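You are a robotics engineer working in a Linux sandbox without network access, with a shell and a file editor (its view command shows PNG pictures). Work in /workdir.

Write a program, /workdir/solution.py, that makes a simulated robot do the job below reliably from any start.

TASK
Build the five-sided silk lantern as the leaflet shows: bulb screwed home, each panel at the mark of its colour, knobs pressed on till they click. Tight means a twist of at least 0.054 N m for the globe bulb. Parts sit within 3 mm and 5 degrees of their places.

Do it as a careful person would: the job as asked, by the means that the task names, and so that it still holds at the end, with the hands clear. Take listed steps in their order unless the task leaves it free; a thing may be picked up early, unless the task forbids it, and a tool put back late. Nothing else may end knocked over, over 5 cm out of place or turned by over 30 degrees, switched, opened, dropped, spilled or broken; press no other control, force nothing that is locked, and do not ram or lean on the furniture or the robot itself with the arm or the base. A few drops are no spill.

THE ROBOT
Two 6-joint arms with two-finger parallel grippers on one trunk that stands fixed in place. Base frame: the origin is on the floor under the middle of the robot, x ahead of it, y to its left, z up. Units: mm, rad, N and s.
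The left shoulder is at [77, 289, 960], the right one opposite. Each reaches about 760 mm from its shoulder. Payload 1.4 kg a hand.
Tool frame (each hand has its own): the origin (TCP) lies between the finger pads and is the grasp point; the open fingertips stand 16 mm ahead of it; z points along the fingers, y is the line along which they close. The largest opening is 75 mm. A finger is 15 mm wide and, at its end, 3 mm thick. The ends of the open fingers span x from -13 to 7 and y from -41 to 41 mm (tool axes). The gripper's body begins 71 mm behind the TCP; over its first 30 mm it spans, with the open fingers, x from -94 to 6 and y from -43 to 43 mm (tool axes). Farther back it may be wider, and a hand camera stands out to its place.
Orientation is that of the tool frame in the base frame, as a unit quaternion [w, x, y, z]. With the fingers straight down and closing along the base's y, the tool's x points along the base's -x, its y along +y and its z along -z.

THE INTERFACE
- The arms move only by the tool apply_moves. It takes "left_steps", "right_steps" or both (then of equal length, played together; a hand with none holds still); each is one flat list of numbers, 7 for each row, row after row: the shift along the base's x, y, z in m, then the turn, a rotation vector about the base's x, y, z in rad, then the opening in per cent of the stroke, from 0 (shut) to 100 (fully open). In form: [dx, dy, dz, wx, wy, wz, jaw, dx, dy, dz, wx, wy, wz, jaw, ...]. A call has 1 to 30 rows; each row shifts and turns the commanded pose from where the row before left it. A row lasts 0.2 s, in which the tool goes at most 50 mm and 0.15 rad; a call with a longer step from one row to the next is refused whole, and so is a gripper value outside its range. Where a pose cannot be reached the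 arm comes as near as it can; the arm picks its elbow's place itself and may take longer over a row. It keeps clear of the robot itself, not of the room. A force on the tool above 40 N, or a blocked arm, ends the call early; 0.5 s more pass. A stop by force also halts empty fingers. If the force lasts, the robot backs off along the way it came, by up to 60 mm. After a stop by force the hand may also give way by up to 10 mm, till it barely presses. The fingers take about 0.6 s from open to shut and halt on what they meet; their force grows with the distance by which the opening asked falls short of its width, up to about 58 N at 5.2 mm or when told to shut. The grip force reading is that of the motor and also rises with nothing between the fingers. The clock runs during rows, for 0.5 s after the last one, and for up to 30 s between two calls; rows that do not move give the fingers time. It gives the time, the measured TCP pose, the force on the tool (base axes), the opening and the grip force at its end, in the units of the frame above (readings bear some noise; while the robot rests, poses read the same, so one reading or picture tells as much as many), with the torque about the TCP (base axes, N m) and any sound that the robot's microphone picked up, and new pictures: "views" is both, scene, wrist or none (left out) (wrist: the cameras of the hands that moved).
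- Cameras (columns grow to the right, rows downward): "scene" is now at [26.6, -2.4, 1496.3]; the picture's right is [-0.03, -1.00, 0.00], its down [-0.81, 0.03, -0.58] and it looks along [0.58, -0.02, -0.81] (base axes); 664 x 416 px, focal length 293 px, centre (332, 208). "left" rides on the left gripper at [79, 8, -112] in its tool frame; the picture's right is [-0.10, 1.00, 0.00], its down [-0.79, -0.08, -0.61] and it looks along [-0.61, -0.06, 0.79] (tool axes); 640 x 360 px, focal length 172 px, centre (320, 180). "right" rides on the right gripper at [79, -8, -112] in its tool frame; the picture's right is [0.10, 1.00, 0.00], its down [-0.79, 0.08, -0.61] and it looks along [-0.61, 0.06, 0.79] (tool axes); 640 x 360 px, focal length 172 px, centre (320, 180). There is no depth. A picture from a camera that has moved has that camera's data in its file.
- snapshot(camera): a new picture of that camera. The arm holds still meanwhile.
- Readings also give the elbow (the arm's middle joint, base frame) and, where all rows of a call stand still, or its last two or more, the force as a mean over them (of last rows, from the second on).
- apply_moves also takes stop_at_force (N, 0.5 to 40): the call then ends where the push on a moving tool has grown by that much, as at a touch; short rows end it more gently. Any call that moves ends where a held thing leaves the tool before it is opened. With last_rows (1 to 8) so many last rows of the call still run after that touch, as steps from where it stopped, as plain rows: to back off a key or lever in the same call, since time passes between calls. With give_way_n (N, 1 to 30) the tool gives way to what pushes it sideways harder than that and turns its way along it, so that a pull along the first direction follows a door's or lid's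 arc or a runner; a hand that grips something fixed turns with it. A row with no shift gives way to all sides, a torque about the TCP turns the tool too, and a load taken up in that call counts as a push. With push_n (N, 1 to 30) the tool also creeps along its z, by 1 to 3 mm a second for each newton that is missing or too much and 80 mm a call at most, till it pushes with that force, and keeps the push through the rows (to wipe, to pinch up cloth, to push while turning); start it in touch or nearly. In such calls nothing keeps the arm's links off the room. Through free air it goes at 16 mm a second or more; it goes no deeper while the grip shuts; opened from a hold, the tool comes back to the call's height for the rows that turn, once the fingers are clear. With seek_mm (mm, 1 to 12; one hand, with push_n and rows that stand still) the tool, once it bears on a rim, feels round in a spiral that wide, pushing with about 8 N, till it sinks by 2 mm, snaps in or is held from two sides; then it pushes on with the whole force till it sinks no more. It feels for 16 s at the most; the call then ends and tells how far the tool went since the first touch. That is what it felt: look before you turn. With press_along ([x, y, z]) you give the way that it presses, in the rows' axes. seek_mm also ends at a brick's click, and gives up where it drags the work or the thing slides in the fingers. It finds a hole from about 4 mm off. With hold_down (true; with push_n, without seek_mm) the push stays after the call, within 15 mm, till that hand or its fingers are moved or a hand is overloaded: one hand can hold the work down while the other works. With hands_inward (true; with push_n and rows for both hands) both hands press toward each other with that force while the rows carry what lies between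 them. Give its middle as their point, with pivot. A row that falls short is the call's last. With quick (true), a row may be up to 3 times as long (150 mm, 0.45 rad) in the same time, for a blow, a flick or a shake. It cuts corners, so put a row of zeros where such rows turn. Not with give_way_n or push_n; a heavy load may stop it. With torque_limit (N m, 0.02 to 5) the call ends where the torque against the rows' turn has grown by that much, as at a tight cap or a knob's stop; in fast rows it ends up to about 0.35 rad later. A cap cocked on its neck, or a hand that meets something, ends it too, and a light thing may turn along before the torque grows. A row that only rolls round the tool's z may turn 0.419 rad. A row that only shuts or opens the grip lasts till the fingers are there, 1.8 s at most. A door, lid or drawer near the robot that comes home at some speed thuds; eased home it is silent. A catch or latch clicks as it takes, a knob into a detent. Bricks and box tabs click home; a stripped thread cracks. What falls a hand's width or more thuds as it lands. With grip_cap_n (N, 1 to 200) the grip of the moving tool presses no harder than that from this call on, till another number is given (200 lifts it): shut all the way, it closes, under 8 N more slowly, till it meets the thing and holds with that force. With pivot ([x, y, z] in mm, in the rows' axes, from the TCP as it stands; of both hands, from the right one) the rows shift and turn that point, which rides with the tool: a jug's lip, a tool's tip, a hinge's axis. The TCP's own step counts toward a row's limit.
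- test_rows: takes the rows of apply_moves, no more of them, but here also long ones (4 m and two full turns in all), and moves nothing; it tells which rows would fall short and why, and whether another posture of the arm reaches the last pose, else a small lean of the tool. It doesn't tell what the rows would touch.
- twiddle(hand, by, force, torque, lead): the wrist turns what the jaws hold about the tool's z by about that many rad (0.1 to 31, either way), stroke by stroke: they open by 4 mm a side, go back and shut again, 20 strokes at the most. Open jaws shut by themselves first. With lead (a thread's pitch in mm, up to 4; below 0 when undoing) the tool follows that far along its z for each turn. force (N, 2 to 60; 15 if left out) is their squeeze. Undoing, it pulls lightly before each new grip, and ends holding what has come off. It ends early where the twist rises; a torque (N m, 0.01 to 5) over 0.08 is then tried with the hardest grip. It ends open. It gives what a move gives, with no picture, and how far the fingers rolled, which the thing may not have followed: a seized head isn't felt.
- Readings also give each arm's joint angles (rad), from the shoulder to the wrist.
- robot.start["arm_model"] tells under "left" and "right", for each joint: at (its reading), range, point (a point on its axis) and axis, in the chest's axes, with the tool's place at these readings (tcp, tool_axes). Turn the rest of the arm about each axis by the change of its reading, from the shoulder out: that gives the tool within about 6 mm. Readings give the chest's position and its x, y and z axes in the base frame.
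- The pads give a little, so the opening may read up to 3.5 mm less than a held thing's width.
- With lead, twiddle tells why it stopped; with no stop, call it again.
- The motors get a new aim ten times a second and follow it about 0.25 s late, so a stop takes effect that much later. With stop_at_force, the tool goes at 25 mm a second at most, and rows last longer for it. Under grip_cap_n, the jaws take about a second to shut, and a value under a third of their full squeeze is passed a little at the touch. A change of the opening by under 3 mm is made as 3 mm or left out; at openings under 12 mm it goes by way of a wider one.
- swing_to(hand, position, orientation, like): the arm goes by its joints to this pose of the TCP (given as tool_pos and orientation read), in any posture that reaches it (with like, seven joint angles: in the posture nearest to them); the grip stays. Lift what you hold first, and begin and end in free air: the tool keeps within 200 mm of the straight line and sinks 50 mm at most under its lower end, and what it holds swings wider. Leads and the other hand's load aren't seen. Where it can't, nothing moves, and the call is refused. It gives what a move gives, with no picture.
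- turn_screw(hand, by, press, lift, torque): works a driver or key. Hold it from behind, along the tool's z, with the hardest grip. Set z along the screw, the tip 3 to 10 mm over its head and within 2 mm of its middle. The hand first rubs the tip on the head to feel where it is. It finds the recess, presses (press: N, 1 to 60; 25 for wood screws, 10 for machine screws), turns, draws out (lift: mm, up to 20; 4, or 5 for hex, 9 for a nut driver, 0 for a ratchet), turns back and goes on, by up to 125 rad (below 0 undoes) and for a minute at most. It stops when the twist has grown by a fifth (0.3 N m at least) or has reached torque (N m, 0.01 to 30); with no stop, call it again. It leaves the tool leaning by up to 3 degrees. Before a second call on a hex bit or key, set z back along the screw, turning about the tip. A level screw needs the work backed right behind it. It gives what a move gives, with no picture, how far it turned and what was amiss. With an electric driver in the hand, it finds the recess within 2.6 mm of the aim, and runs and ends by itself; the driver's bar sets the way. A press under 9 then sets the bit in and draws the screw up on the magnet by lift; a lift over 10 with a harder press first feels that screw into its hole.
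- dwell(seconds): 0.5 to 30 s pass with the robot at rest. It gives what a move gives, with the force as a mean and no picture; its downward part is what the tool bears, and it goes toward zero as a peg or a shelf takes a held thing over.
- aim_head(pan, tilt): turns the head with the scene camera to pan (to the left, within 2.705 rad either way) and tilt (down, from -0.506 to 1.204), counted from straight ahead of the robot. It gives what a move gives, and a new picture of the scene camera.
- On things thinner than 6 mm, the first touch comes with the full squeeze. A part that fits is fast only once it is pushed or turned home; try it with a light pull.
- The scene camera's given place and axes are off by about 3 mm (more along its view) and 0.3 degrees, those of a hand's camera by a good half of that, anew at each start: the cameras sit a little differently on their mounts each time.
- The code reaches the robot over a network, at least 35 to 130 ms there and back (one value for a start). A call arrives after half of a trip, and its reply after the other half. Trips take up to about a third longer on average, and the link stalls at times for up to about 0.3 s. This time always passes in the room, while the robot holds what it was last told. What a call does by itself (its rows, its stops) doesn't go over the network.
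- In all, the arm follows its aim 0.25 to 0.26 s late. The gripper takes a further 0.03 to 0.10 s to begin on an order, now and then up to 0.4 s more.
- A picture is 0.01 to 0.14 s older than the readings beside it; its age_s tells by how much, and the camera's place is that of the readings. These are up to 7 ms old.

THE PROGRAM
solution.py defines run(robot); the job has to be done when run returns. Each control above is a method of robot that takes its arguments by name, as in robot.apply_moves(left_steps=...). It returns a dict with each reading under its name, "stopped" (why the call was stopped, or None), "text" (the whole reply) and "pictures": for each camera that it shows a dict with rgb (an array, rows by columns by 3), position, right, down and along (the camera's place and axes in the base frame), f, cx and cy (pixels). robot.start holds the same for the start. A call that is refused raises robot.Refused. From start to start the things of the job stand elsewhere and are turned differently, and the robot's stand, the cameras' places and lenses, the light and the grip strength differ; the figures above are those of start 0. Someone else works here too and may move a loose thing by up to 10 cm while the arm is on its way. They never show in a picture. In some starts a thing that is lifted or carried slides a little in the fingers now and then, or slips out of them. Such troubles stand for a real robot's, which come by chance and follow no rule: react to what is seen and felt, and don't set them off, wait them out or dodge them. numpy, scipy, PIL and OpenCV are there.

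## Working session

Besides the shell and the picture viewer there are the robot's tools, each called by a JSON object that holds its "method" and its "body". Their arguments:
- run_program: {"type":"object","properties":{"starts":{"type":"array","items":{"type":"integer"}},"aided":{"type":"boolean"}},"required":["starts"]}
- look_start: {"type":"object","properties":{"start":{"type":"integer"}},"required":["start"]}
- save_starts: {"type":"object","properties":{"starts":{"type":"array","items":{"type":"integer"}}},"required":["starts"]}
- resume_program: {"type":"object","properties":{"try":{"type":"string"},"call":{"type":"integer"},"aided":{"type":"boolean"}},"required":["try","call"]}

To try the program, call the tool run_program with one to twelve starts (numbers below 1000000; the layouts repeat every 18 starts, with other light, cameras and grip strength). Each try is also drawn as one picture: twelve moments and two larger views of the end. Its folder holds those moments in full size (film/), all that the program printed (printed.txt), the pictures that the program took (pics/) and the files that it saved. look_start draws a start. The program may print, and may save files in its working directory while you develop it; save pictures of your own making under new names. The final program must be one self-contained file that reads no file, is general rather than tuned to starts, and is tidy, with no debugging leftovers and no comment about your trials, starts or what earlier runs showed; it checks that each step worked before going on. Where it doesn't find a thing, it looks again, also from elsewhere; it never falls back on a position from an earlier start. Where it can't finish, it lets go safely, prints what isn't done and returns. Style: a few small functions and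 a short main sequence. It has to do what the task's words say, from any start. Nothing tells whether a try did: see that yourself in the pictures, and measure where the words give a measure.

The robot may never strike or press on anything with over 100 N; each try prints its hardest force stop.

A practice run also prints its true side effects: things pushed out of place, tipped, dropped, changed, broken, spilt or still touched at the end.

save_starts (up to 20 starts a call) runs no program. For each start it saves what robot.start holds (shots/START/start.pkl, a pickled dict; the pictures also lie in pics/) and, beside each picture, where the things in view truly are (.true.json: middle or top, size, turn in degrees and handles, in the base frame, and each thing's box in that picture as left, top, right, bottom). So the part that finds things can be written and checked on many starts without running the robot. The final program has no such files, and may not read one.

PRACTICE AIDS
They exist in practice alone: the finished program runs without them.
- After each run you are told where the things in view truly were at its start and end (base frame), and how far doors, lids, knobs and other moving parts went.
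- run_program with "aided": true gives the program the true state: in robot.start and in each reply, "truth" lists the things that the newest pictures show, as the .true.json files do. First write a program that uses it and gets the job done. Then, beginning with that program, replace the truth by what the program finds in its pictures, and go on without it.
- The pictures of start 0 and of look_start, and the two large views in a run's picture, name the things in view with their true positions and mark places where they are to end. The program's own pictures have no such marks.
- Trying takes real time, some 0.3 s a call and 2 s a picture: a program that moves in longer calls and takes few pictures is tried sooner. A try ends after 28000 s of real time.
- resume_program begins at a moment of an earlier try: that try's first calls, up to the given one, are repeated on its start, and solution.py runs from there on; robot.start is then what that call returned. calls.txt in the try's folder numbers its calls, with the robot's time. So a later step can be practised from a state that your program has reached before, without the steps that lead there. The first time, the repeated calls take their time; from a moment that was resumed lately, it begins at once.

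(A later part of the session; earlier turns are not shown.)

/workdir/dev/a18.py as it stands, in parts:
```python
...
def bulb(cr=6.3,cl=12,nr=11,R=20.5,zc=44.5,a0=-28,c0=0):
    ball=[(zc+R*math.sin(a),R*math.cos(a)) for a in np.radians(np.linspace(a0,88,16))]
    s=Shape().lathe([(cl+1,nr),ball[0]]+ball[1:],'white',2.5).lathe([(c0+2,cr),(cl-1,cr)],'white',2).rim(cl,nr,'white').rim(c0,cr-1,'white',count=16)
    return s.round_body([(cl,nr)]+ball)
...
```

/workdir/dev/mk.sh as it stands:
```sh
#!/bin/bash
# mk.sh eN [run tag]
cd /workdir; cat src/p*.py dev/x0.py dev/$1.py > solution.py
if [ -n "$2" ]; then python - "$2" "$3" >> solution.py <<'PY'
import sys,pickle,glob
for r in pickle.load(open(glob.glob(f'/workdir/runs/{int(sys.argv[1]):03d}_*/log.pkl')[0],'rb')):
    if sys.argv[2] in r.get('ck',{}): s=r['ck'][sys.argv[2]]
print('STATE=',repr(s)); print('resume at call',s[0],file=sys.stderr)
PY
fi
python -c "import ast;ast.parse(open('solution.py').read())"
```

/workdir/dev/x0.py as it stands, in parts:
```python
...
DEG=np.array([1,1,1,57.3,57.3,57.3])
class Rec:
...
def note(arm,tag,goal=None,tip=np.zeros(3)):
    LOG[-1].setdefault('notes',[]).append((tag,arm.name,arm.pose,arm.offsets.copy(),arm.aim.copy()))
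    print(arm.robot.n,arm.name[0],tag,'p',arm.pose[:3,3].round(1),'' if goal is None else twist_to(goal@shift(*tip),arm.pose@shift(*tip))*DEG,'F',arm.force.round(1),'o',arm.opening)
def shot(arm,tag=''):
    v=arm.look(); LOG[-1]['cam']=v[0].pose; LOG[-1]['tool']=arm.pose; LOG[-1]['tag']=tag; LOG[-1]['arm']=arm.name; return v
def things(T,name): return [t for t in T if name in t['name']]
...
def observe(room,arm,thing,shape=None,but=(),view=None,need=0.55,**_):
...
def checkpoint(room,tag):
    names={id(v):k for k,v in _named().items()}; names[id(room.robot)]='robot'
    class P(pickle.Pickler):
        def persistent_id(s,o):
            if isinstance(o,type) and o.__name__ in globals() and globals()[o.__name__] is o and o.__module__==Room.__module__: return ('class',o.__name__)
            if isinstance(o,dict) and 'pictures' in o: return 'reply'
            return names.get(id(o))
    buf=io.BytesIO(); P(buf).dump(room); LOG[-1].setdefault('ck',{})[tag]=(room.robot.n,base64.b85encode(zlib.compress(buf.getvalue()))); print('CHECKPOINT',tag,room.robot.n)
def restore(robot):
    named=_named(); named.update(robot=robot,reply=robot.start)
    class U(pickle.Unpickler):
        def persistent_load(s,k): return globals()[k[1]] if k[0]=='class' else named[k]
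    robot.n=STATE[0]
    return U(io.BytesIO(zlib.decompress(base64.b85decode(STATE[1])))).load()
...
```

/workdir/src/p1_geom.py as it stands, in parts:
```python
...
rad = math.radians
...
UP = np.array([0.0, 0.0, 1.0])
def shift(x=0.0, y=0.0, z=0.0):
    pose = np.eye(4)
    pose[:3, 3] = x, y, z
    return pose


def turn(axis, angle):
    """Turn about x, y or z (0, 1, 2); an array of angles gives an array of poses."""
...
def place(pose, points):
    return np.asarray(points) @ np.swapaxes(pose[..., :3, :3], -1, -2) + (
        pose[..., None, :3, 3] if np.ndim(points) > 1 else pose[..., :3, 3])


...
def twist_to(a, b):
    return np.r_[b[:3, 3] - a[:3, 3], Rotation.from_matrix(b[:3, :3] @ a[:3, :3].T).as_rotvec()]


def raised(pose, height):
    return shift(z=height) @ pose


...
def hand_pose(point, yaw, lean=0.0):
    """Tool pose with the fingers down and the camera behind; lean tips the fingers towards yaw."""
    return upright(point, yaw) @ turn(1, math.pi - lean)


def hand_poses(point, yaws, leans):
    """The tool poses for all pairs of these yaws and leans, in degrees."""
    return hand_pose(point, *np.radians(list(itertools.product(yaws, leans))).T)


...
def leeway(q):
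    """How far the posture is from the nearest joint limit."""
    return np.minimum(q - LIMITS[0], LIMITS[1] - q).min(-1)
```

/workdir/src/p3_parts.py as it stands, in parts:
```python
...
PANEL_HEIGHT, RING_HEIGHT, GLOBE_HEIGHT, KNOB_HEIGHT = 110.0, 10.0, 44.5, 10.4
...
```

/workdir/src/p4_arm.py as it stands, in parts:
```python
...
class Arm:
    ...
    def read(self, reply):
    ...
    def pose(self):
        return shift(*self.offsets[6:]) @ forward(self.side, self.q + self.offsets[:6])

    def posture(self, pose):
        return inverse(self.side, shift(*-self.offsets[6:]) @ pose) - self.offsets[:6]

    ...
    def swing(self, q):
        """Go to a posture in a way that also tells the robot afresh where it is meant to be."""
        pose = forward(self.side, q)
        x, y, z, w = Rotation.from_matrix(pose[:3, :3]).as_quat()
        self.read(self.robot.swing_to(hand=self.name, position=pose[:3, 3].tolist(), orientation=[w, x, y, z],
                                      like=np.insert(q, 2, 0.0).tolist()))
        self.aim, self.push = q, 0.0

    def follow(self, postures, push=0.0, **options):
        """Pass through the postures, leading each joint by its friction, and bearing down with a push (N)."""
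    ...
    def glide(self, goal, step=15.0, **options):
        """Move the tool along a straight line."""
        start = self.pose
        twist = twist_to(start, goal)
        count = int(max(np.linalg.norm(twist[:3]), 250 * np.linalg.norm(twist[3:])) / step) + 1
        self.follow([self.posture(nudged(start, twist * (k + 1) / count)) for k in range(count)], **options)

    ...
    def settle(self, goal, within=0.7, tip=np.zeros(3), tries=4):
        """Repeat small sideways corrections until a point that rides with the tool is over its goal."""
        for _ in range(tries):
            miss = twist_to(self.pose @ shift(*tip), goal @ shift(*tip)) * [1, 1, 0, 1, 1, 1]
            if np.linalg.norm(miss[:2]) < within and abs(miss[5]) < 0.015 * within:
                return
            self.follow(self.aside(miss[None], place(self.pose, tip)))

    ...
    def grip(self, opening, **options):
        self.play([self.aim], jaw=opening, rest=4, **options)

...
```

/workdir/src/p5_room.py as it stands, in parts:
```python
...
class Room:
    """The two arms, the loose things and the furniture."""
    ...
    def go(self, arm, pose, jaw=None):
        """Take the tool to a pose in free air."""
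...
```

View /workdir/tmp/a.png

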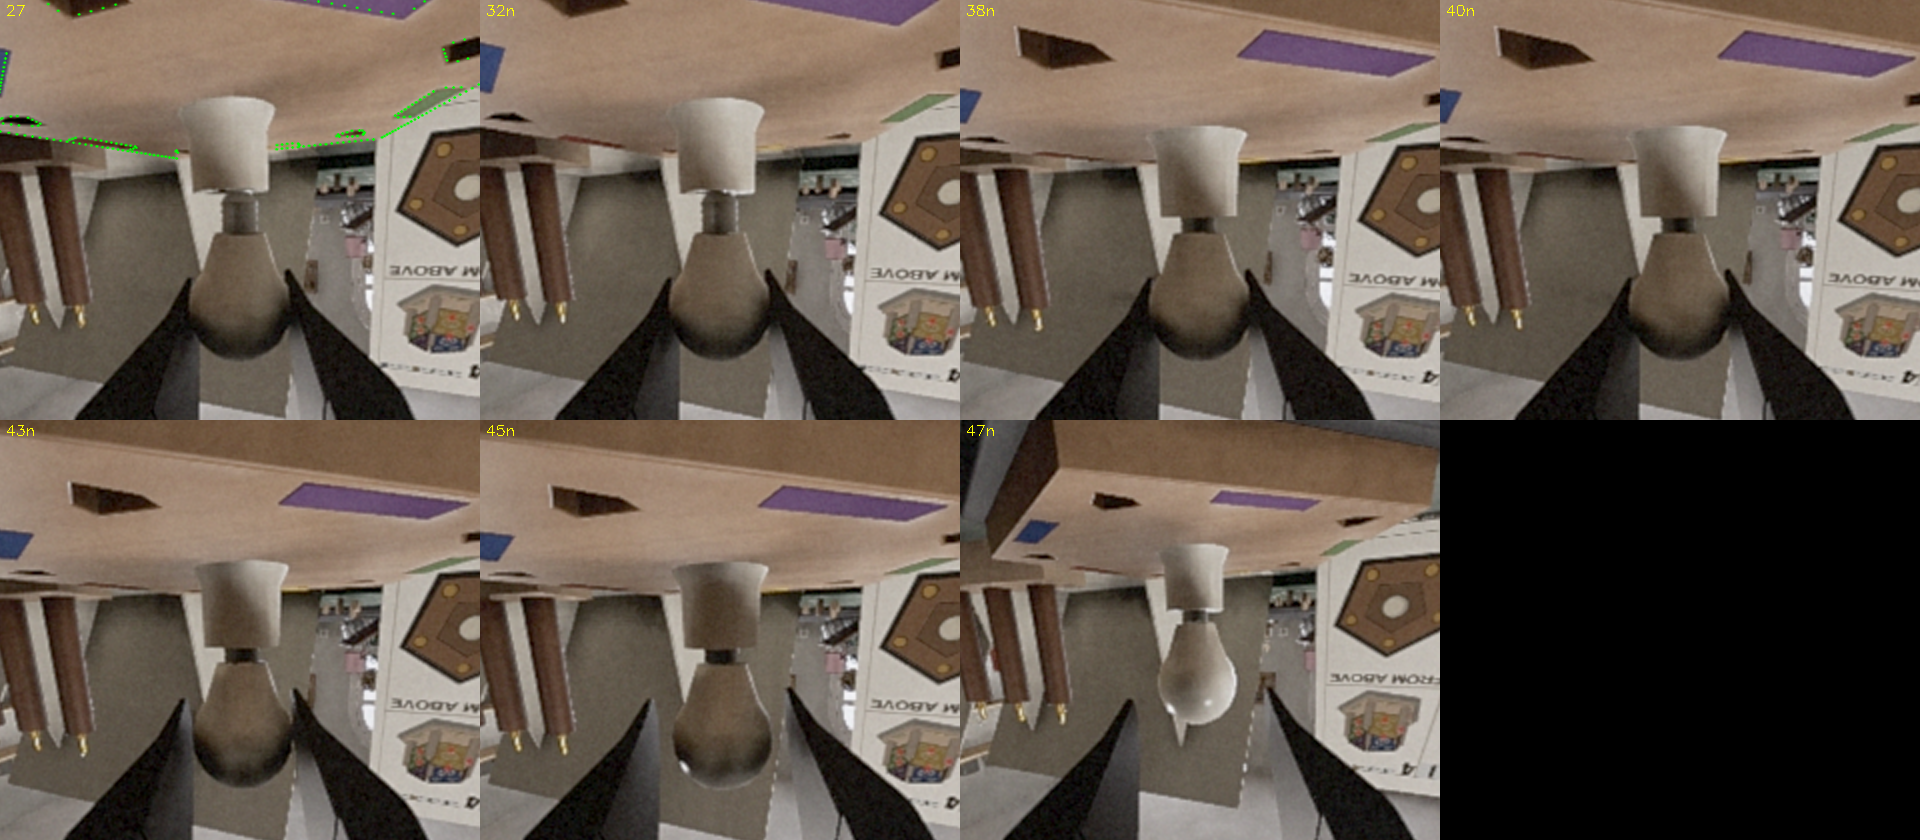

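```bash
cd /workdir; cat > dev/e13.py <<'EOF'
@guard
def run(robot):
    room=restore(robot); L,R=room.arms; base=room.base; bulb=room.bulb; bulb.pose=base.pose@shift(z=51.5)
    G=hand_poses(place(bulb.pose,GLOBE_HEIGHT*UP),range(-180,180,10),(0,)); q=L.posture(G); i=np.argmax(leeway(q)-abs(q[:,5])); P=G[i]; print(i,q[i])
    room.go(L,raised(P,70)); observe(room,L,base,but=[])
    bulb.pose=base.pose@shift(z=51.5); P[:3,3]=place(bulb.pose,GLOBE_HEIGHT*UP)
    L.glide(raised(P,30),6); observe(room,L,base); L.settle(raised(P,30),1); L.glide(P,5); L.settle(P,1); note(L,'at',P); shot(L); L.grip(56); checkpoint(room,'around')
    for k in range(4):
        r=robot.twiddle(hand='left',by=6.3,force=15,torque=0.06,lead=1.5); L.read(r); note(L,'tw',P); print([ (t['centre'],t['yaw'],{k:v for k,v in t.items() if k not in('centre','yaw','name','box','size')}) for t in things(robot.truth,'bulb')], r['left_wrist_torque']); shot(L);print([ (t['centre'],t['yaw']) for t in things(robot.truth,'bulb')])
    L.aim=L.q; L.glide(raised(L.pose,60),8)
EOF
dev/mk.sh e13 16 stands
```

```text
resume at call 48
```

{"method": "resume_program", "body": {"try": "016_start1", "call": 48, "aided": true}}

```text
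start 1: the program ran to its end; ended at 145 s after 24 calls; force stops 0; side effects: ln bulb is still touched; picture: runs/017_start1/film.png
truly, at the start (base frame, mm): lantern base middle [378.0, -112.0, 770.0], turned 84.0 degrees; grooved post middle [456.0, -280.0, 816.0], turned 172.0 degrees; blue silk panel middle [306.0, -347.0, 801.0], turned 12.0 degrees; grooved post middle [449.0, -324.0, 816.0], turned 172.0 degrees; red silk panel middle [322.0, -422.0, 801.0], turned 12.0 degrees; grooved post middle [442.0, -369.0, 816.0], turned 172.0 degrees; yellow silk panel middle [299.0, -316.0, 801.0], turned 12.0 degrees; grooved post middle [436.0, -413.0, 816.0], turned 172.0 degrees; green silk panel middle [314.0, -387.0, 801.0], turned 12.0 degrees; grooved post middle [429.0, -458.0, 816.0], turned 172.0 degrees; purple silk panel middle [329.0, -453.0, 801.0], turned 12.0 degrees; five-sided crown ring middle [386.0, 137.0, 745.0], turned -102.0 degrees; globe bulb middle [391.0, 316.0, 756.0], turned 115.0 degrees; brass ball knob middle [189.0, -122.0, 750.0], turned -76.0 degrees; brass ball knob middle [241.0, 152.0, 750.0], turned -52.0 degrees; brass ball knob middle [236.0, 61.0, 750.0], turned -118.0 degrees
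truly, at the end (base frame, mm): lantern base middle [378.0, -112.0, 770.0], turned 84.0 degrees; grooved post middle [456.0, -280.0, 816.0], turned 172.0 degrees; blue silk panel middle [306.0, -347.0, 801.0], turned 12.0 degrees; grooved post middle [449.0, -324.0, 816.0], turned 172.0 degrees; red silk panel middle [322.0, -422.0, 801.0], turned 12.0 degrees; grooved post middle [442.0, -369.0, 816.0], turned 172.0 degrees; yellow silk panel middle [299.0, -316.0, 801.0], turned 12.0 degrees; grooved post middle [436.0, -413.0, 816.0], turned 172.0 degrees; green silk panel middle [314.0, -387.0, 801.0], turned 12.0 degrees; grooved post middle [429.0, -458.0, 816.0], turned 172.0 degrees; purple silk panel middle [329.0, -453.0, 801.0], turned 12.0 degrees; five-sided crown ring middle [386.0, 137.0, 745.0], turned -102.0 degrees; globe bulb middle [388.0, -113.0, 824.0], turned 128.0 degrees; brass ball knob middle [189.0, -122.0, 750.0], turned -76.0 degrees; brass ball knob middle [241.0, 152.0, 750.0], turned -52.0 degrees; brass ball knob middle [236.0, 61.0, 750.0], turned -118.0 degrees
13 [0.96 1.33 0.27 1.48 1.65 0.04]
50 see base 170 0.89 [-6.7   2.08 -3.35 -1.03  1.61  0.29]
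52 see base 170 0.93 [ 1.89 -2.55  1.86 -0.45 -0.02  0.02]
61 l at p [ 385.2 -109.   791.2] [ -2.71   4.03 -44.86  -6.44  -5.05   0.02] F [-2.6  3.7  2.9] o 56.3
CHECKPOINT around 63
  [64 twiddle] the twist at the wrist rose to the torque asked for fingers rolled: 0.14 strokes: 2 stopped: the twist at the wrist rose to the torque asked for
64 l tw p [ 387.7 -108.1  792.8] [ -0.18   4.9  -43.21  -6.78  -5.3  -17.32] F [ 1.1 -1.  -0.1] o 52.0
[([388.0, -113.0, 824.0], 128.0, {'tilt': 0, 'foot_top_z': [792.0, 856.0]})] [-0.01, 0.03, -0.01]
[([388.0, -113.0, 824.0], 128.0)]
  [66 twiddle] the twist at the wrist rose to the torque asked for fingers rolled: 0.052 strokes: 2 stopped: the twist at the wrist rose to the torque asked for
66 l tw p [ 389.2 -108.9  795.1] [  1.35   4.14 -40.97  -7.68  -4.67 -25.65] F [-0.1  0.6 -0.2] o 51.7
[([388.0, -113.0, 824.0], 119.0, {'tilt': 0, 'foot_top_z': [792.0, 856.0]})] [-0.02, 0.01, -0.03]
[([388.0, -113.0, 824.0], 119.0)]
  [68 twiddle] the twist at the wrist rose to the torque asked for fingers rolled: 0.122 strokes: 2 stopped: the twist at the wrist rose to the torque asked for
68 l tw p [ 389.5 -105.   791.5] [  1.63   8.05 -44.55  -7.14  -3.61 -40.65] F [-0.6  1.3  0. ] o 51.4
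[([388.0, -113.0, 824.0], 104.0, {'tilt': 0, 'foot_top_z': [791.0, 856.0]})] [-0.06, 0.03, 0.0]
[([388.0, -113.0, 824.0], 104.0)]
  [70 twiddle] the twist at the wrist rose to the torque asked for fingers rolled: 0.14 strokes: 2 stopped: the twist at the wrist rose to the torque asked for
70 l tw p [ 392.  -103.5  793. ] [  4.13   9.52 -43.05  -6.08  -2.82 -49.93] F [-0.   0.1 -0.2] o 51.8
[([388.0, -113.0, 824.0], 93.0, {'tilt': 0, 'foot_top_z': [791.0, 856.0]})] [-0.02, 0.01, -0.04]
[([388.0, -113.0, 824.0], 93.0)]
```

```bash
cd /workdir; cat > dev/e13.py <<'EOF'
@guard
def run(robot):
    room=restore(robot); L,R=room.arms; base=room.base; bulb=room.bulb; bulb.pose=base.pose@shift(z=51.5)
    room.go(L,hand_pose((250,400,950),0),jaw=75); L=R
    G=hand_poses(place(bulb.pose,GLOBE_HEIGHT*UP),range(-180,180,10),(0,)); q=L.posture(G); i=np.argmax(leeway(q)-abs(q[:,5])); P=G[i]; print(i,q[i])
    room.go(L,raised(P,90),jaw=56); observe(room,L,base,but=[])
    bulb.pose=base.pose@shift(z=51.5); P[:3,3]=place(bulb.pose,GLOBE_HEIGHT*UP)
    L.glide(raised(P,45),6); observe(room,L,base); L.settle(raised(P,45),1); L.glide(P,5); L.settle(P,1); note(L,'at',P); shot(L); L.grip(56); room.P=P; checkpoint(room,'around')
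    for k in range(4):
        r=robot.twiddle(hand='right',by=6.3,force=15,torque=0.06,lead=1.5); L.read(r); note(L,'tw',P); print([ (t['centre'],t['yaw'],{k:v for k,v in t.items() if k not in('centre','yaw','name','box','size')}) for t in things(robot.truth,'bulb')], r['right_wrist_torque'],r['time']); shot(L)
    L.aim=L.q; L.glide(raised(L.pose,60),8)
EOF
dev/mk.sh e13 16 stands
```

```text
resume at call 48
```

{"method": "resume_program", "body": {"try": "016_start1", "call": 48, "aided": true}}

```text
start 1: the program ran to its end; ended at 179 s after 17 calls; force stops 0; side effects: none; picture: runs/018_start1/film.png
truly, at the start (base frame, mm): lantern base middle [378.0, -112.0, 770.0], turned 84.0 degrees; grooved post middle [456.0, -280.0, 816.0], turned 172.0 degrees; blue silk panel middle [306.0, -347.0, 801.0], turned 12.0 degrees; grooved post middle [449.0, -324.0, 816.0], turned 172.0 degrees; red silk panel middle [322.0, -422.0, 801.0], turned 12.0 degrees; grooved post middle [442.0, -369.0, 816.0], turned 172.0 degrees; yellow silk panel middle [299.0, -316.0, 801.0], turned 12.0 degrees; grooved post middle [436.0, -413.0, 816.0], turned 172.0 degrees; green silk panel middle [314.0, -387.0, 801.0], turned 12.0 degrees; grooved post middle [429.0, -458.0, 816.0], turned 172.0 degrees; purple silk panel middle [329.0, -453.0, 801.0], turned 12.0 degrees; five-sided crown ring middle [386.0, 137.0, 745.0], turned -102.0 degrees; globe bulb middle [391.0, 316.0, 756.0], turned 115.0 degrees; brass ball knob middle [189.0, -122.0, 750.0], turned -76.0 degrees; brass ball knob middle [241.0, 152.0, 750.0], turned -52.0 degrees; brass ball knob middle [236.0, 61.0, 750.0], turned -118.0 degrees
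truly, at the end (base frame, mm): lantern base middle [378.0, -112.0, 770.0], turned 84.0 degrees; grooved post middle [456.0, -280.0, 816.0], turned 172.0 degrees; blue silk panel middle [306.0, -347.0, 801.0], turned 12.0 degrees; grooved post middle [449.0, -324.0, 816.0], turned 172.0 degrees; grooved post middle [442.0, -369.0, 816.0], turned 172.0 degrees; yellow silk panel middle [299.0, -316.0, 801.0], turned 12.0 degrees; grooved post middle [436.0, -413.0, 816.0], turned 172.0 degrees; grooved post middle [429.0, -458.0, 816.0], turned 172.0 degrees; five-sided crown ring middle [386.0, 137.0, 745.0], turned -102.0 degrees; globe bulb middle [388.0, -113.0, 820.0], turned 17.0 degrees; brass ball knob middle [189.0, -122.0, 750.0], turned -76.0 degrees; brass ball knob middle [241.0, 152.0, 750.0], turned -52.0 degrees; brass ball knob middle [236.0, 61.0, 750.0], turned -118.0 degrees; brass ball knob middle [229.0, 208.0, 750.0], turned -18.0 degrees; brass ball knob middle [286.0, 280.0, 750.0], turned -94.0 degrees; beech bulb holder middle [356.0, 285.0, 749.0], turned -90.0 degrees
21 [ 0.52  0.68  1.5   0.97  1.57 -0.01]
51 see base 319 0.94 [-7.   -9.95 -0.51 -1.26  2.83 -3.72]
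53 see base 296 0.93 [-0.73  1.6   0.07 -0.19 -0.08  0.17]
54 r at p [ 388.  -113.6  835.4] [-0.21 -0.35 -0.67 -0.06  0.33 -0.14] F [ 0.  -0.7  2.4] o 56.0
CHECKPOINT around 56
  [57 twiddle] the twist at the wrist rose to the torque asked for fingers rolled: 5.114 strokes: 5 stopped: the twist at the wrist rose to the torque asked for
57 r tw p [ 386.4 -113.1  810.2] [ -1.82   0.13 -25.85   0.66   2.21  69.16] F [ 0.2  0.2 -0.1] o 59.0
[([388.0, -113.0, 822.0], -150.0, {'tilt': 0, 'foot_top_z': [790.0, 854.0]})] [0.02, -0.01, -0.02] 117.9
  [59 twiddle] the twist at the wrist rose to the torque asked for fingers rolled: 0.122 strokes: 2 stopped: the twist at the wrist rose to the torque asked for
59 r tw p [ 386.2 -111.1  809.4] [ -2.04   2.12 -26.65   0.73   1.81  59.26] F [ 0.6  0.6 -0.1] o 55.0
[([388.0, -113.0, 822.0], -161.0, {'tilt': 0, 'foot_top_z': [789.0, 854.0]})] [-0.01, 0.02, -0.02] 132.2
  [61 twiddle] the twist at the wrist rose to the torque asked for fingers rolled: 0.122 strokes: 2 stopped: the twist at the wrist rose to the torque asked for
61 r tw p [ 386.4 -111.1  809. ] [ -1.88   2.14 -27.13   0.96   1.32  49.91] F [0.3 0.5 0. ] o 54.7
[([388.0, -113.0, 822.0], -172.0, {'tilt': 0, 'foot_top_z': [789.0, 854.0]})] [-0.01, 0.0, -0.03] 146.0
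  [63 twiddle] the twist at the wrist rose to the torque asked for fingers rolled: 2.915 strokes: 4 stopped: the twist at the wrist rose to the torque asked for
63 r tw p [ 386.4 -113.6  799.3] [ -1.88  -0.35 -36.79   0.02   1.66  62.57] F [0.8 0.6 0.2] o 54.4
[([388.0, -113.0, 820.0], 17.0, {'tilt': 0, 'foot_top_z': [788.0, 853.0]})] [0.01, -0.01, -0.03] 176.0
```

```bash
cd /workdir
cat > dev/e14.py <<'EOF'
@guard
def run(robot):
    room=restore(robot); L,R=room.arms; P=room.P
    def say(tag):
        t=things(robot.truth,'bulb')[0]; print(robot.n,tag,(twist_to(P,R.pose)*DEG).round(1),'F',R.force,'T',R.reply['right_wrist_torque'],'o',R.opening,R.reply['right_grip_force'],t['yaw'],t['foot_top_z'],R.reply['stopped'])
    at=lambda a: shift(*P[:3,3])@turn(2,rad(a))@shift(*-P[:3,3])@P
    now=0
    for stroke in range(4):
        R.follow([R.posture(at(a)) for a in np.linspace(now,80,int((80-now)/8)+2)[1:]]); R.settle(at(80),1); say('back'); R.grip(0,grip_cap_n=8); say('grip'); now=80
        step=40 if stroke<2 else 10
        while now>-80:
            R.follow([R.posture(at(a)) for a in np.linspace(now,now-step,step//5+1)[1:]],rest=2); now-=step; say('turn')
            if abs(R.reply['right_wrist_torque'][2])>0.2: break
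        if now>-80: break
        R.grip(52)
    R.grip(52); say('open'); shot(R); checkpoint(room,'tight')
EOF
dev/mk.sh e14 18 around
```

```text
resume at call 56
```

{"method": "resume_program", "body": {"try": "018_start1", "call": 56, "aided": true}}

```text
start 1: the program ran to its end; ended at 185 s after 57 calls; force stops 0; side effects: none; picture: runs/019_start1/film.png
truly, at the start (base frame, mm): lantern base middle [378.0, -112.0, 770.0], turned 84.0 degrees; grooved post middle [456.0, -280.0, 816.0], turned 172.0 degrees; blue silk panel middle [306.0, -347.0, 801.0], turned 12.0 degrees; grooved post middle [449.0, -324.0, 816.0], turned 172.0 degrees; red silk panel middle [322.0, -422.0, 801.0], turned 12.0 degrees; grooved post middle [442.0, -369.0, 816.0], turned 172.0 degrees; yellow silk panel middle [299.0, -316.0, 801.0], turned 12.0 degrees; grooved post middle [436.0, -413.0, 816.0], turned 172.0 degrees; green silk panel middle [314.0, -387.0, 801.0], turned 12.0 degrees; grooved post middle [429.0, -458.0, 816.0], turned 172.0 degrees; purple silk panel middle [329.0, -453.0, 801.0], turned 12.0 degrees; five-sided crown ring middle [386.0, 137.0, 745.0], turned -102.0 degrees; globe bulb middle [391.0, 316.0, 756.0], turned 115.0 degrees; brass ball knob middle [189.0, -122.0, 750.0], turned -76.0 degrees; brass ball knob middle [241.0, 152.0, 750.0], turned -52.0 degrees; brass ball knob middle [236.0, 61.0, 750.0], turned -118.0 degrees
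truly, at the end (base frame, mm): lantern base middle [378.0, -112.0, 770.0], turned 84.0 degrees; grooved post middle [456.0, -280.0, 816.0], turned 172.0 degrees; blue silk panel middle [306.0, -347.0, 801.0], turned 12.0 degrees; grooved post middle [449.0, -324.0, 816.0], turned 172.0 degrees; red silk panel middle [322.0, -422.0, 801.0], turned 12.0 degrees; grooved post middle [442.0, -369.0, 816.0], turned 172.0 degrees; yellow silk panel middle [299.0, -316.0, 801.0], turned 12.0 degrees; grooved post middle [436.0, -413.0, 816.0], turned 172.0 degrees; green silk panel middle [314.0, -387.0, 801.0], turned 12.0 degrees; grooved post middle [429.0, -458.0, 816.0], turned 172.0 degrees; purple silk panel middle [329.0, -453.0, 801.0], turned 12.0 degrees; five-sided crown ring middle [386.0, 137.0, 745.0], turned -102.0 degrees; globe bulb middle [388.0, -113.0, 819.0], turned -134.0 degrees; brass ball knob middle [189.0, -122.0, 750.0], turned -76.0 degrees; brass ball knob middle [241.0, 152.0, 750.0], turned -52.0 degrees; brass ball knob middle [236.0, 61.0, 750.0], turned -118.0 degrees
.0] None
90 turn [  0.1  -0.1  -3.7  -0.   -0.1 -80.1] F [1.94 1.44 0.19] T [0.09, -0.06, 0.0] o 39.0 7.0 24.0 [788.0, 853.0] None
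93 back [-0.3  0.8 -1.9 -0.1  0.2 80.1] F [ 2.2  1.1 -0.8] T [0.01, 0.02, -0.03] o 52.2 0.0 24.0 [788.0, 853.0] None
94 grip [-1.5  0.  -2.   0.1  0.6 80.1] F [ 1.07  1.19 -0.12] T [0.01, 0.0, 0.0] o 40.0 5.4 25.0 [788.0, 853.0] None
95 turn [-1.6 -0.  -2.  -0.1  0.5 70.2] F [-1.5  -0.77  0.02] T [-0.03, 0.11, 0.03] o 40.2 5.4 15.0 [788.0, 853.0] None
96 turn [-1.7  0.3 -2.   0.2  0.3 60. ] F [-1.58 -1.32  0.16] T [-0.02, 0.08, 0.03] o 40.2 5.4 5.0 [788.0, 852.0] None
97 turn [-1.1  0.3 -1.8  0.   0.6 50.1] F [-2.63 -1.33 -0.13] T [-0.02, -0.01, 0.03] o 40.2 5.3 -5.0 [788.0, 852.0] None
98 turn [-0.9  0.6 -1.6 -0.   0.5 40.1] F [-2.31 -1.19 -0.05] T [-0.02, 0.01, 0.0] o 40.0 5.2 -15.0 [788.0, 852.0] None
99 turn [-0.9  0.5 -1.6 -0.   0.3 30. ] F [-2.36 -1.49 -0.04] T [0.04, 0.02, 0.05] o 40.0 4.9 -25.0 [788.0, 852.0] None
100 turn [-0.2  0.3 -1.8 -0.1  0.2 20. ] F [-2.27 -1.11 -0.05] T [-0.02, 0.03, 0.06] o 40.0 4.9 -35.0 [788.0, 852.0] None
101 turn [-0.1  0.2 -1.9 -0.   0.1 10.2] F [-1.63 -0.83  0.14] T [-0.01, 0.04, 0.02] o 40.0 5.0 -44.0 [788.0, 852.0] None
102 turn [-0.3  0.2 -1.9 -0.   0.1 -0.3] F [-2.09 -0.7   0.09] T [0.02, -0.03, 0.04] o 40.0 5.5 -55.0 [787.0, 852.0] None
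103 turn [ 0.1  0.5 -1.7 -0.2 -0.  -9.8] F [-1.22 -0.6  -0.14] T [0.07, 0.0, 0.04] o 40.0 4.8 -64.0 [787.0, 852.0] None
104 turn [  0.6   0.9  -1.9  -0.1   0.3 -20. ] F [ 0.97  1.06 -0.16] T [-0.01, -0.03, 0.04] o 40.0 4.7 -74.0 [787.0, 852.0] None
105 turn [  0.8   0.3  -2.2   0.1  -0.1 -30. ] F [1.93 1.83 0.1 ] T [-0.03, -0.01, 0.02] o 40.0 4.5 -84.0 [787.0, 852.0] None
106 turn [  0.9   0.   -2.4  -0.   -0.  -40. ] F [ 1.71  0.89 -0.55] T [0.05, 0.05, 0.02] o 40.0 5.4 -94.0 [787.0, 852.0] None
107 turn [  0.7   0.   -2.5  -0.1   0.2 -50.1] F [ 1.93  0.93 -0.41] T [0.12, -0.08, 0.04] o 40.0 4.5 -104.0 [787.0, 852.0] None
108 turn [  0.9  -0.2  -2.7  -0.1  -0.3 -59.9] F [ 1.93  0.69 -0.57] T [0.08, -0.03, 0.01] o 40.0 4.3 -114.0 [787.0, 852.0] None
109 turn [  0.   -0.5  -2.8  -0.1  -0.1 -70.1] F [ 1.56  1.03 -1.92] T [0.02, -0.04, 0.05] o 39.8 6.3 -124.0 [787.0, 851.0] None
110 turn [  0.3  -0.4  -3.   -0.3  -0.  -79.9] F [ 2.08  0.75 -1.16] T [0.05, -0.12, 0.0] o 39.8 6.1 -134.0 [787.0, 851.0] None
112 open [  1.8   0.4   1.4   0.4  -0.3 -80.1] F [ 1.58  0.75 -0.37] T [-0.02, -0.02, -0.01] o 51.8 0.1 -134.0 [787.0, 851.0] None
CHECKPOINT tight 113
```

```bash
cd /workdir; sed -i 's/    now=0/    now=-80/; s/step=40 if stroke<2 else 10/step=10/; s/range(4)/range(3)/' dev/e14.py; dev/mk.sh e14 19 tight
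```

```text
resume at call 113
```

{"method": "resume_program", "body": {"try": "019_start1", "call": 113, "aided": true}}

```text
start 1: the program ran to its end; ended at 213 s after 16 calls; force stops 0; side effects: none; picture: runs/020_start1/film.png
truly, at the start (base frame, mm): lantern base middle [378.0, -112.0, 770.0], turned 84.0 degrees; grooved post middle [456.0, -280.0, 816.0], turned 172.0 degrees; blue silk panel middle [306.0, -347.0, 801.0], turned 12.0 degrees; grooved post middle [449.0, -324.0, 816.0], turned 172.0 degrees; red silk panel middle [322.0, -422.0, 801.0], turned 12.0 degrees; grooved post middle [442.0, -369.0, 816.0], turned 172.0 degrees; yellow silk panel middle [299.0, -316.0, 801.0], turned 12.0 degrees; grooved post middle [436.0, -413.0, 816.0], turned 172.0 degrees; green silk panel middle [314.0, -387.0, 801.0], turned 12.0 degrees; grooved post middle [429.0, -458.0, 816.0], turned 172.0 degrees; purple silk panel middle [329.0, -453.0, 801.0], turned 12.0 degrees; five-sided crown ring middle [386.0, 137.0, 745.0], turned -102.0 degrees; globe bulb middle [391.0, 316.0, 756.0], turned 115.0 degrees; brass ball knob middle [189.0, -122.0, 750.0], turned -76.0 degrees; brass ball knob middle [241.0, 152.0, 750.0], turned -52.0 degrees; brass ball knob middle [236.0, 61.0, 750.0], turned -118.0 degrees
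truly, at the end (base frame, mm): lantern base middle [378.0, -112.0, 770.0], turned 84.0 degrees; grooved post middle [456.0, -280.0, 816.0], turned 172.0 degrees; blue silk panel middle [306.0, -347.0, 801.0], turned 12.0 degrees; grooved post middle [449.0, -324.0, 816.0], turned 172.0 degrees; grooved post middle [442.0, -369.0, 816.0], turned 172.0 degrees; yellow silk panel middle [299.0, -316.0, 801.0], turned 12.0 degrees; grooved post middle [436.0, -413.0, 816.0], turned 172.0 degrees; green silk panel middle [314.0, -387.0, 801.0], turned 12.0 degrees; grooved post middle [429.0, -458.0, 816.0], turned 172.0 degrees; five-sided crown ring middle [386.0, 137.0, 745.0], turned -102.0 degrees; globe bulb middle [388.0, -113.0, 818.0], turned 144.0 degrees; brass ball knob middle [189.0, -122.0, 750.0], turned -76.0 degrees; brass ball knob middle [241.0, 152.0, 750.0], turned -52.0 degrees; brass ball knob middle [236.0, 61.0, 750.0], turned -118.0 degrees; brass ball knob middle [229.0, 208.0, 750.0], turned -18.0 degrees; brass ball knob middle [286.0, 280.0, 750.0], turned -94.0 degrees
115 back [-0.7  0.2 -2.2 -0.   0.6 79.9] F [ 1.3  1.1 -0.5] T [0.02, -0.02, -0.03] o 51.8 0.0 -134.0 [787.0, 851.0] None
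116 grip [-1.6 -0.7 -2.3  0.1  0.9 79.9] F [ 0.88  0.95 -0.15] T [-0.03, 0.01, -0.01] o 39.8 5.9 -134.0 [787.0, 851.0] None
117 turn [-1.5 -0.3 -2.4 -0.1  0.7 70.5] F [-1.8  -1.39  0.12] T [-0.01, 0.03, 0.05] o 39.8 5.6 -143.0 [787.0, 851.0] None
118 turn [-1.6 -0.  -2.3  0.2  0.6 60. ] F [-2.09 -1.15 -0.02] T [-0.04, -0.01, 0.04] o 40.0 6.2 -154.0 [787.0, 851.0] None
119 turn [-1.3 -0.  -2.1  0.   0.9 49.8] F [-2.57 -1.78  0.6 ] T [0.01, 0.0, 0.03] o 39.8 5.4 -164.0 [787.0, 851.0] None
120 turn [-0.8  0.  -2.2  0.1  0.1 40.1] F [-2.23 -0.71 -0.17] T [0.02, 0.11, 0.02] o 40.0 5.9 -174.0 [787.0, 851.0] None
121 turn [-0.7  0.  -2.  -0.1  0.4 29.8] F [-2.04 -0.97 -0.24] T [0.01, 0.08, 0.03] o 40.0 6.5 176.0 [786.0, 851.0] None
122 turn [-0.5  0.4 -2.1 -0.1  0.6 20.1] F [-3.32 -0.77  0.31] T [-0.02, -0.02, 0.07] o 40.0 6.0 166.0 [786.0, 851.0] None
123 turn [-0.4  0.3 -2.2 -0.1  0.3 10.2] F [-2.11 -1.05  0.22] T [0.06, 0.0, 0.05] o 40.0 5.4 157.0 [786.0, 851.0] None
124 turn [-0.1  0.2 -2.2  0.   0.1  0.4] F [-1.31  0.13  0.16] T [0.02, 0.03, 0.11] o 40.0 5.6 147.0 [786.0, 851.0] None
125 turn [ 0.3  0.3 -2.2 -0.   0.1 -9.5] F [ 0.32  0.74 -0.02] T [0.07, -0.02, 0.16] o 40.0 6.1 144.0 [786.0, 851.0] None
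126 turn [  1.1   0.4  -2.   -0.2   0.  -20. ] F [1.39 1.04 0.05] T [0.06, 0.04, 0.13] o 38.9 6.9 144.0 [786.0, 851.0] None
127 turn [ -0.3   0.2  -1.8  -0.    0.1 -28.6] F [ 1.61  1.21 -0.14] T [0.03, -0.01, 0.3] o 39.5 9.9 144.0 [786.0, 851.0] None
128 open [  1.    0.4   0.5   0.3  -0.3 -30.5] F [ 1.68  0.96 -0.5 ] T [-0.02, -0.02, -0.01] o 52.5 0.0 144.0 [786.0, 851.0] None
CHECKPOINT tight 129
```

```bash
cd /workdir; cut -c1-150 runs/020_start1/printed.txt
```

```text
115 back [-0.7  0.2 -2.2 -0.   0.6 79.9] F [ 1.3  1.1 -0.5] T [0.02, -0.02, -0.03] o 51.8 0.0 -134.0 [787.0, 851.0] None
116 grip [-1.6 -0.7 -2.3  0.1  0.9 79.9] F [ 0.88  0.95 -0.15] T [-0.03, 0.01, -0.01] o 39.8 5.9 -134.0 [787.0, 851.0] None
117 turn [-1.5 -0.3 -2.4 -0.1  0.7 70.5] F [-1.8  -1.39  0.12] T [-0.01, 0.03, 0.05] o 39.8 5.6 -143.0 [787.0, 851.0] None
118 turn [-1.6 -0.  -2.3  0.2  0.6 60. ] F [-2.09 -1.15 -0.02] T [-0.04, -0.01, 0.04] o 40.0 6.2 -154.0 [787.0, 851.0] None
119 turn [-1.3 -0.  -2.1  0.   0.9 49.8] F [-2.57 -1.78  0.6 ] T [0.01, 0.0, 0.03] o 39.8 5.4 -164.0 [787.0, 851.0] None
120 turn [-0.8  0.  -2.2  0.1  0.1 40.1] F [-2.23 -0.71 -0.17] T [0.02, 0.11, 0.02] o 40.0 5.9 -174.0 [787.0, 851.0] None
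121 turn [-0.7  0.  -2.  -0.1  0.4 29.8] F [-2.04 -0.97 -0.24] T [0.01, 0.08, 0.03] o 40.0 6.5 176.0 [786.0, 851.0] None
122 turn [-0.5  0.4 -2.1 -0.1  0.6 20.1] F [-3.32 -0.77  0.31] T [-0.02, -0.02, 0.07] o 40.0 6.0 166.0 [786.0, 851.0] None
123 turn [-0.4  0.3 -2.2 -0.1  0.3 10.2] F [-2.11 -1.05  0.22] T [0.06, 0.0, 0.05] o 40.0 5.4 157.0 [786.0, 851.0] None
124 turn [-0.1  0.2 -2.2  0.   0.1  0.4] F [-1.31  0.13  0.16] T [0.02, 0.03, 0.11] o 40.0 5.6 147.0 [786.0, 851.0] None
125 turn [ 0.3  0.3 -2.2 -0.   0.1 -9.5] F [ 0.32  0.74 -0.02] T [0.07, -0.02, 0.16] o 40.0 6.1 144.0 [786.0, 851.0] None
126 turn [  1.1   0.4  -2.   -0.2   0.  -20. ] F [1.39 1.04 0.05] T [0.06, 0.04, 0.13] o 38.9 6.9 144.0 [786.0, 851.0] None
127 turn [ -0.3   0.2  -1.8  -0.    0.1 -28.6] F [ 1.61  1.21 -0.14] T [0.03, -0.01, 0.3] o 39.5 9.9 144.0 [786.0, 851.0] None
128 open [  1.    0.4   0.5   0.3  -0.3 -30.5] F [ 1.68  0.96 -0.5 ] T [-0.02, -0.02, -0.01] o 52.5 0.0 144.0 [786.0, 851.0] None
CHECKPOINT tight 129
```

```bash
cd /workdir
cat > dev/e15.py <<'EOF'
@guard
def run(robot):
    room=Room(robot)
    for arm in room.arms: arm.swing(arm.posture(hand_pose((235,450*arm.side,985),0)))
    robot.aim_head(pan=0.0,tilt=1.0)
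    robot.aim_head(pan=-0.45,tilt=0.9)
EOF
dev/mk.sh e15
```

```text
(no output)
```

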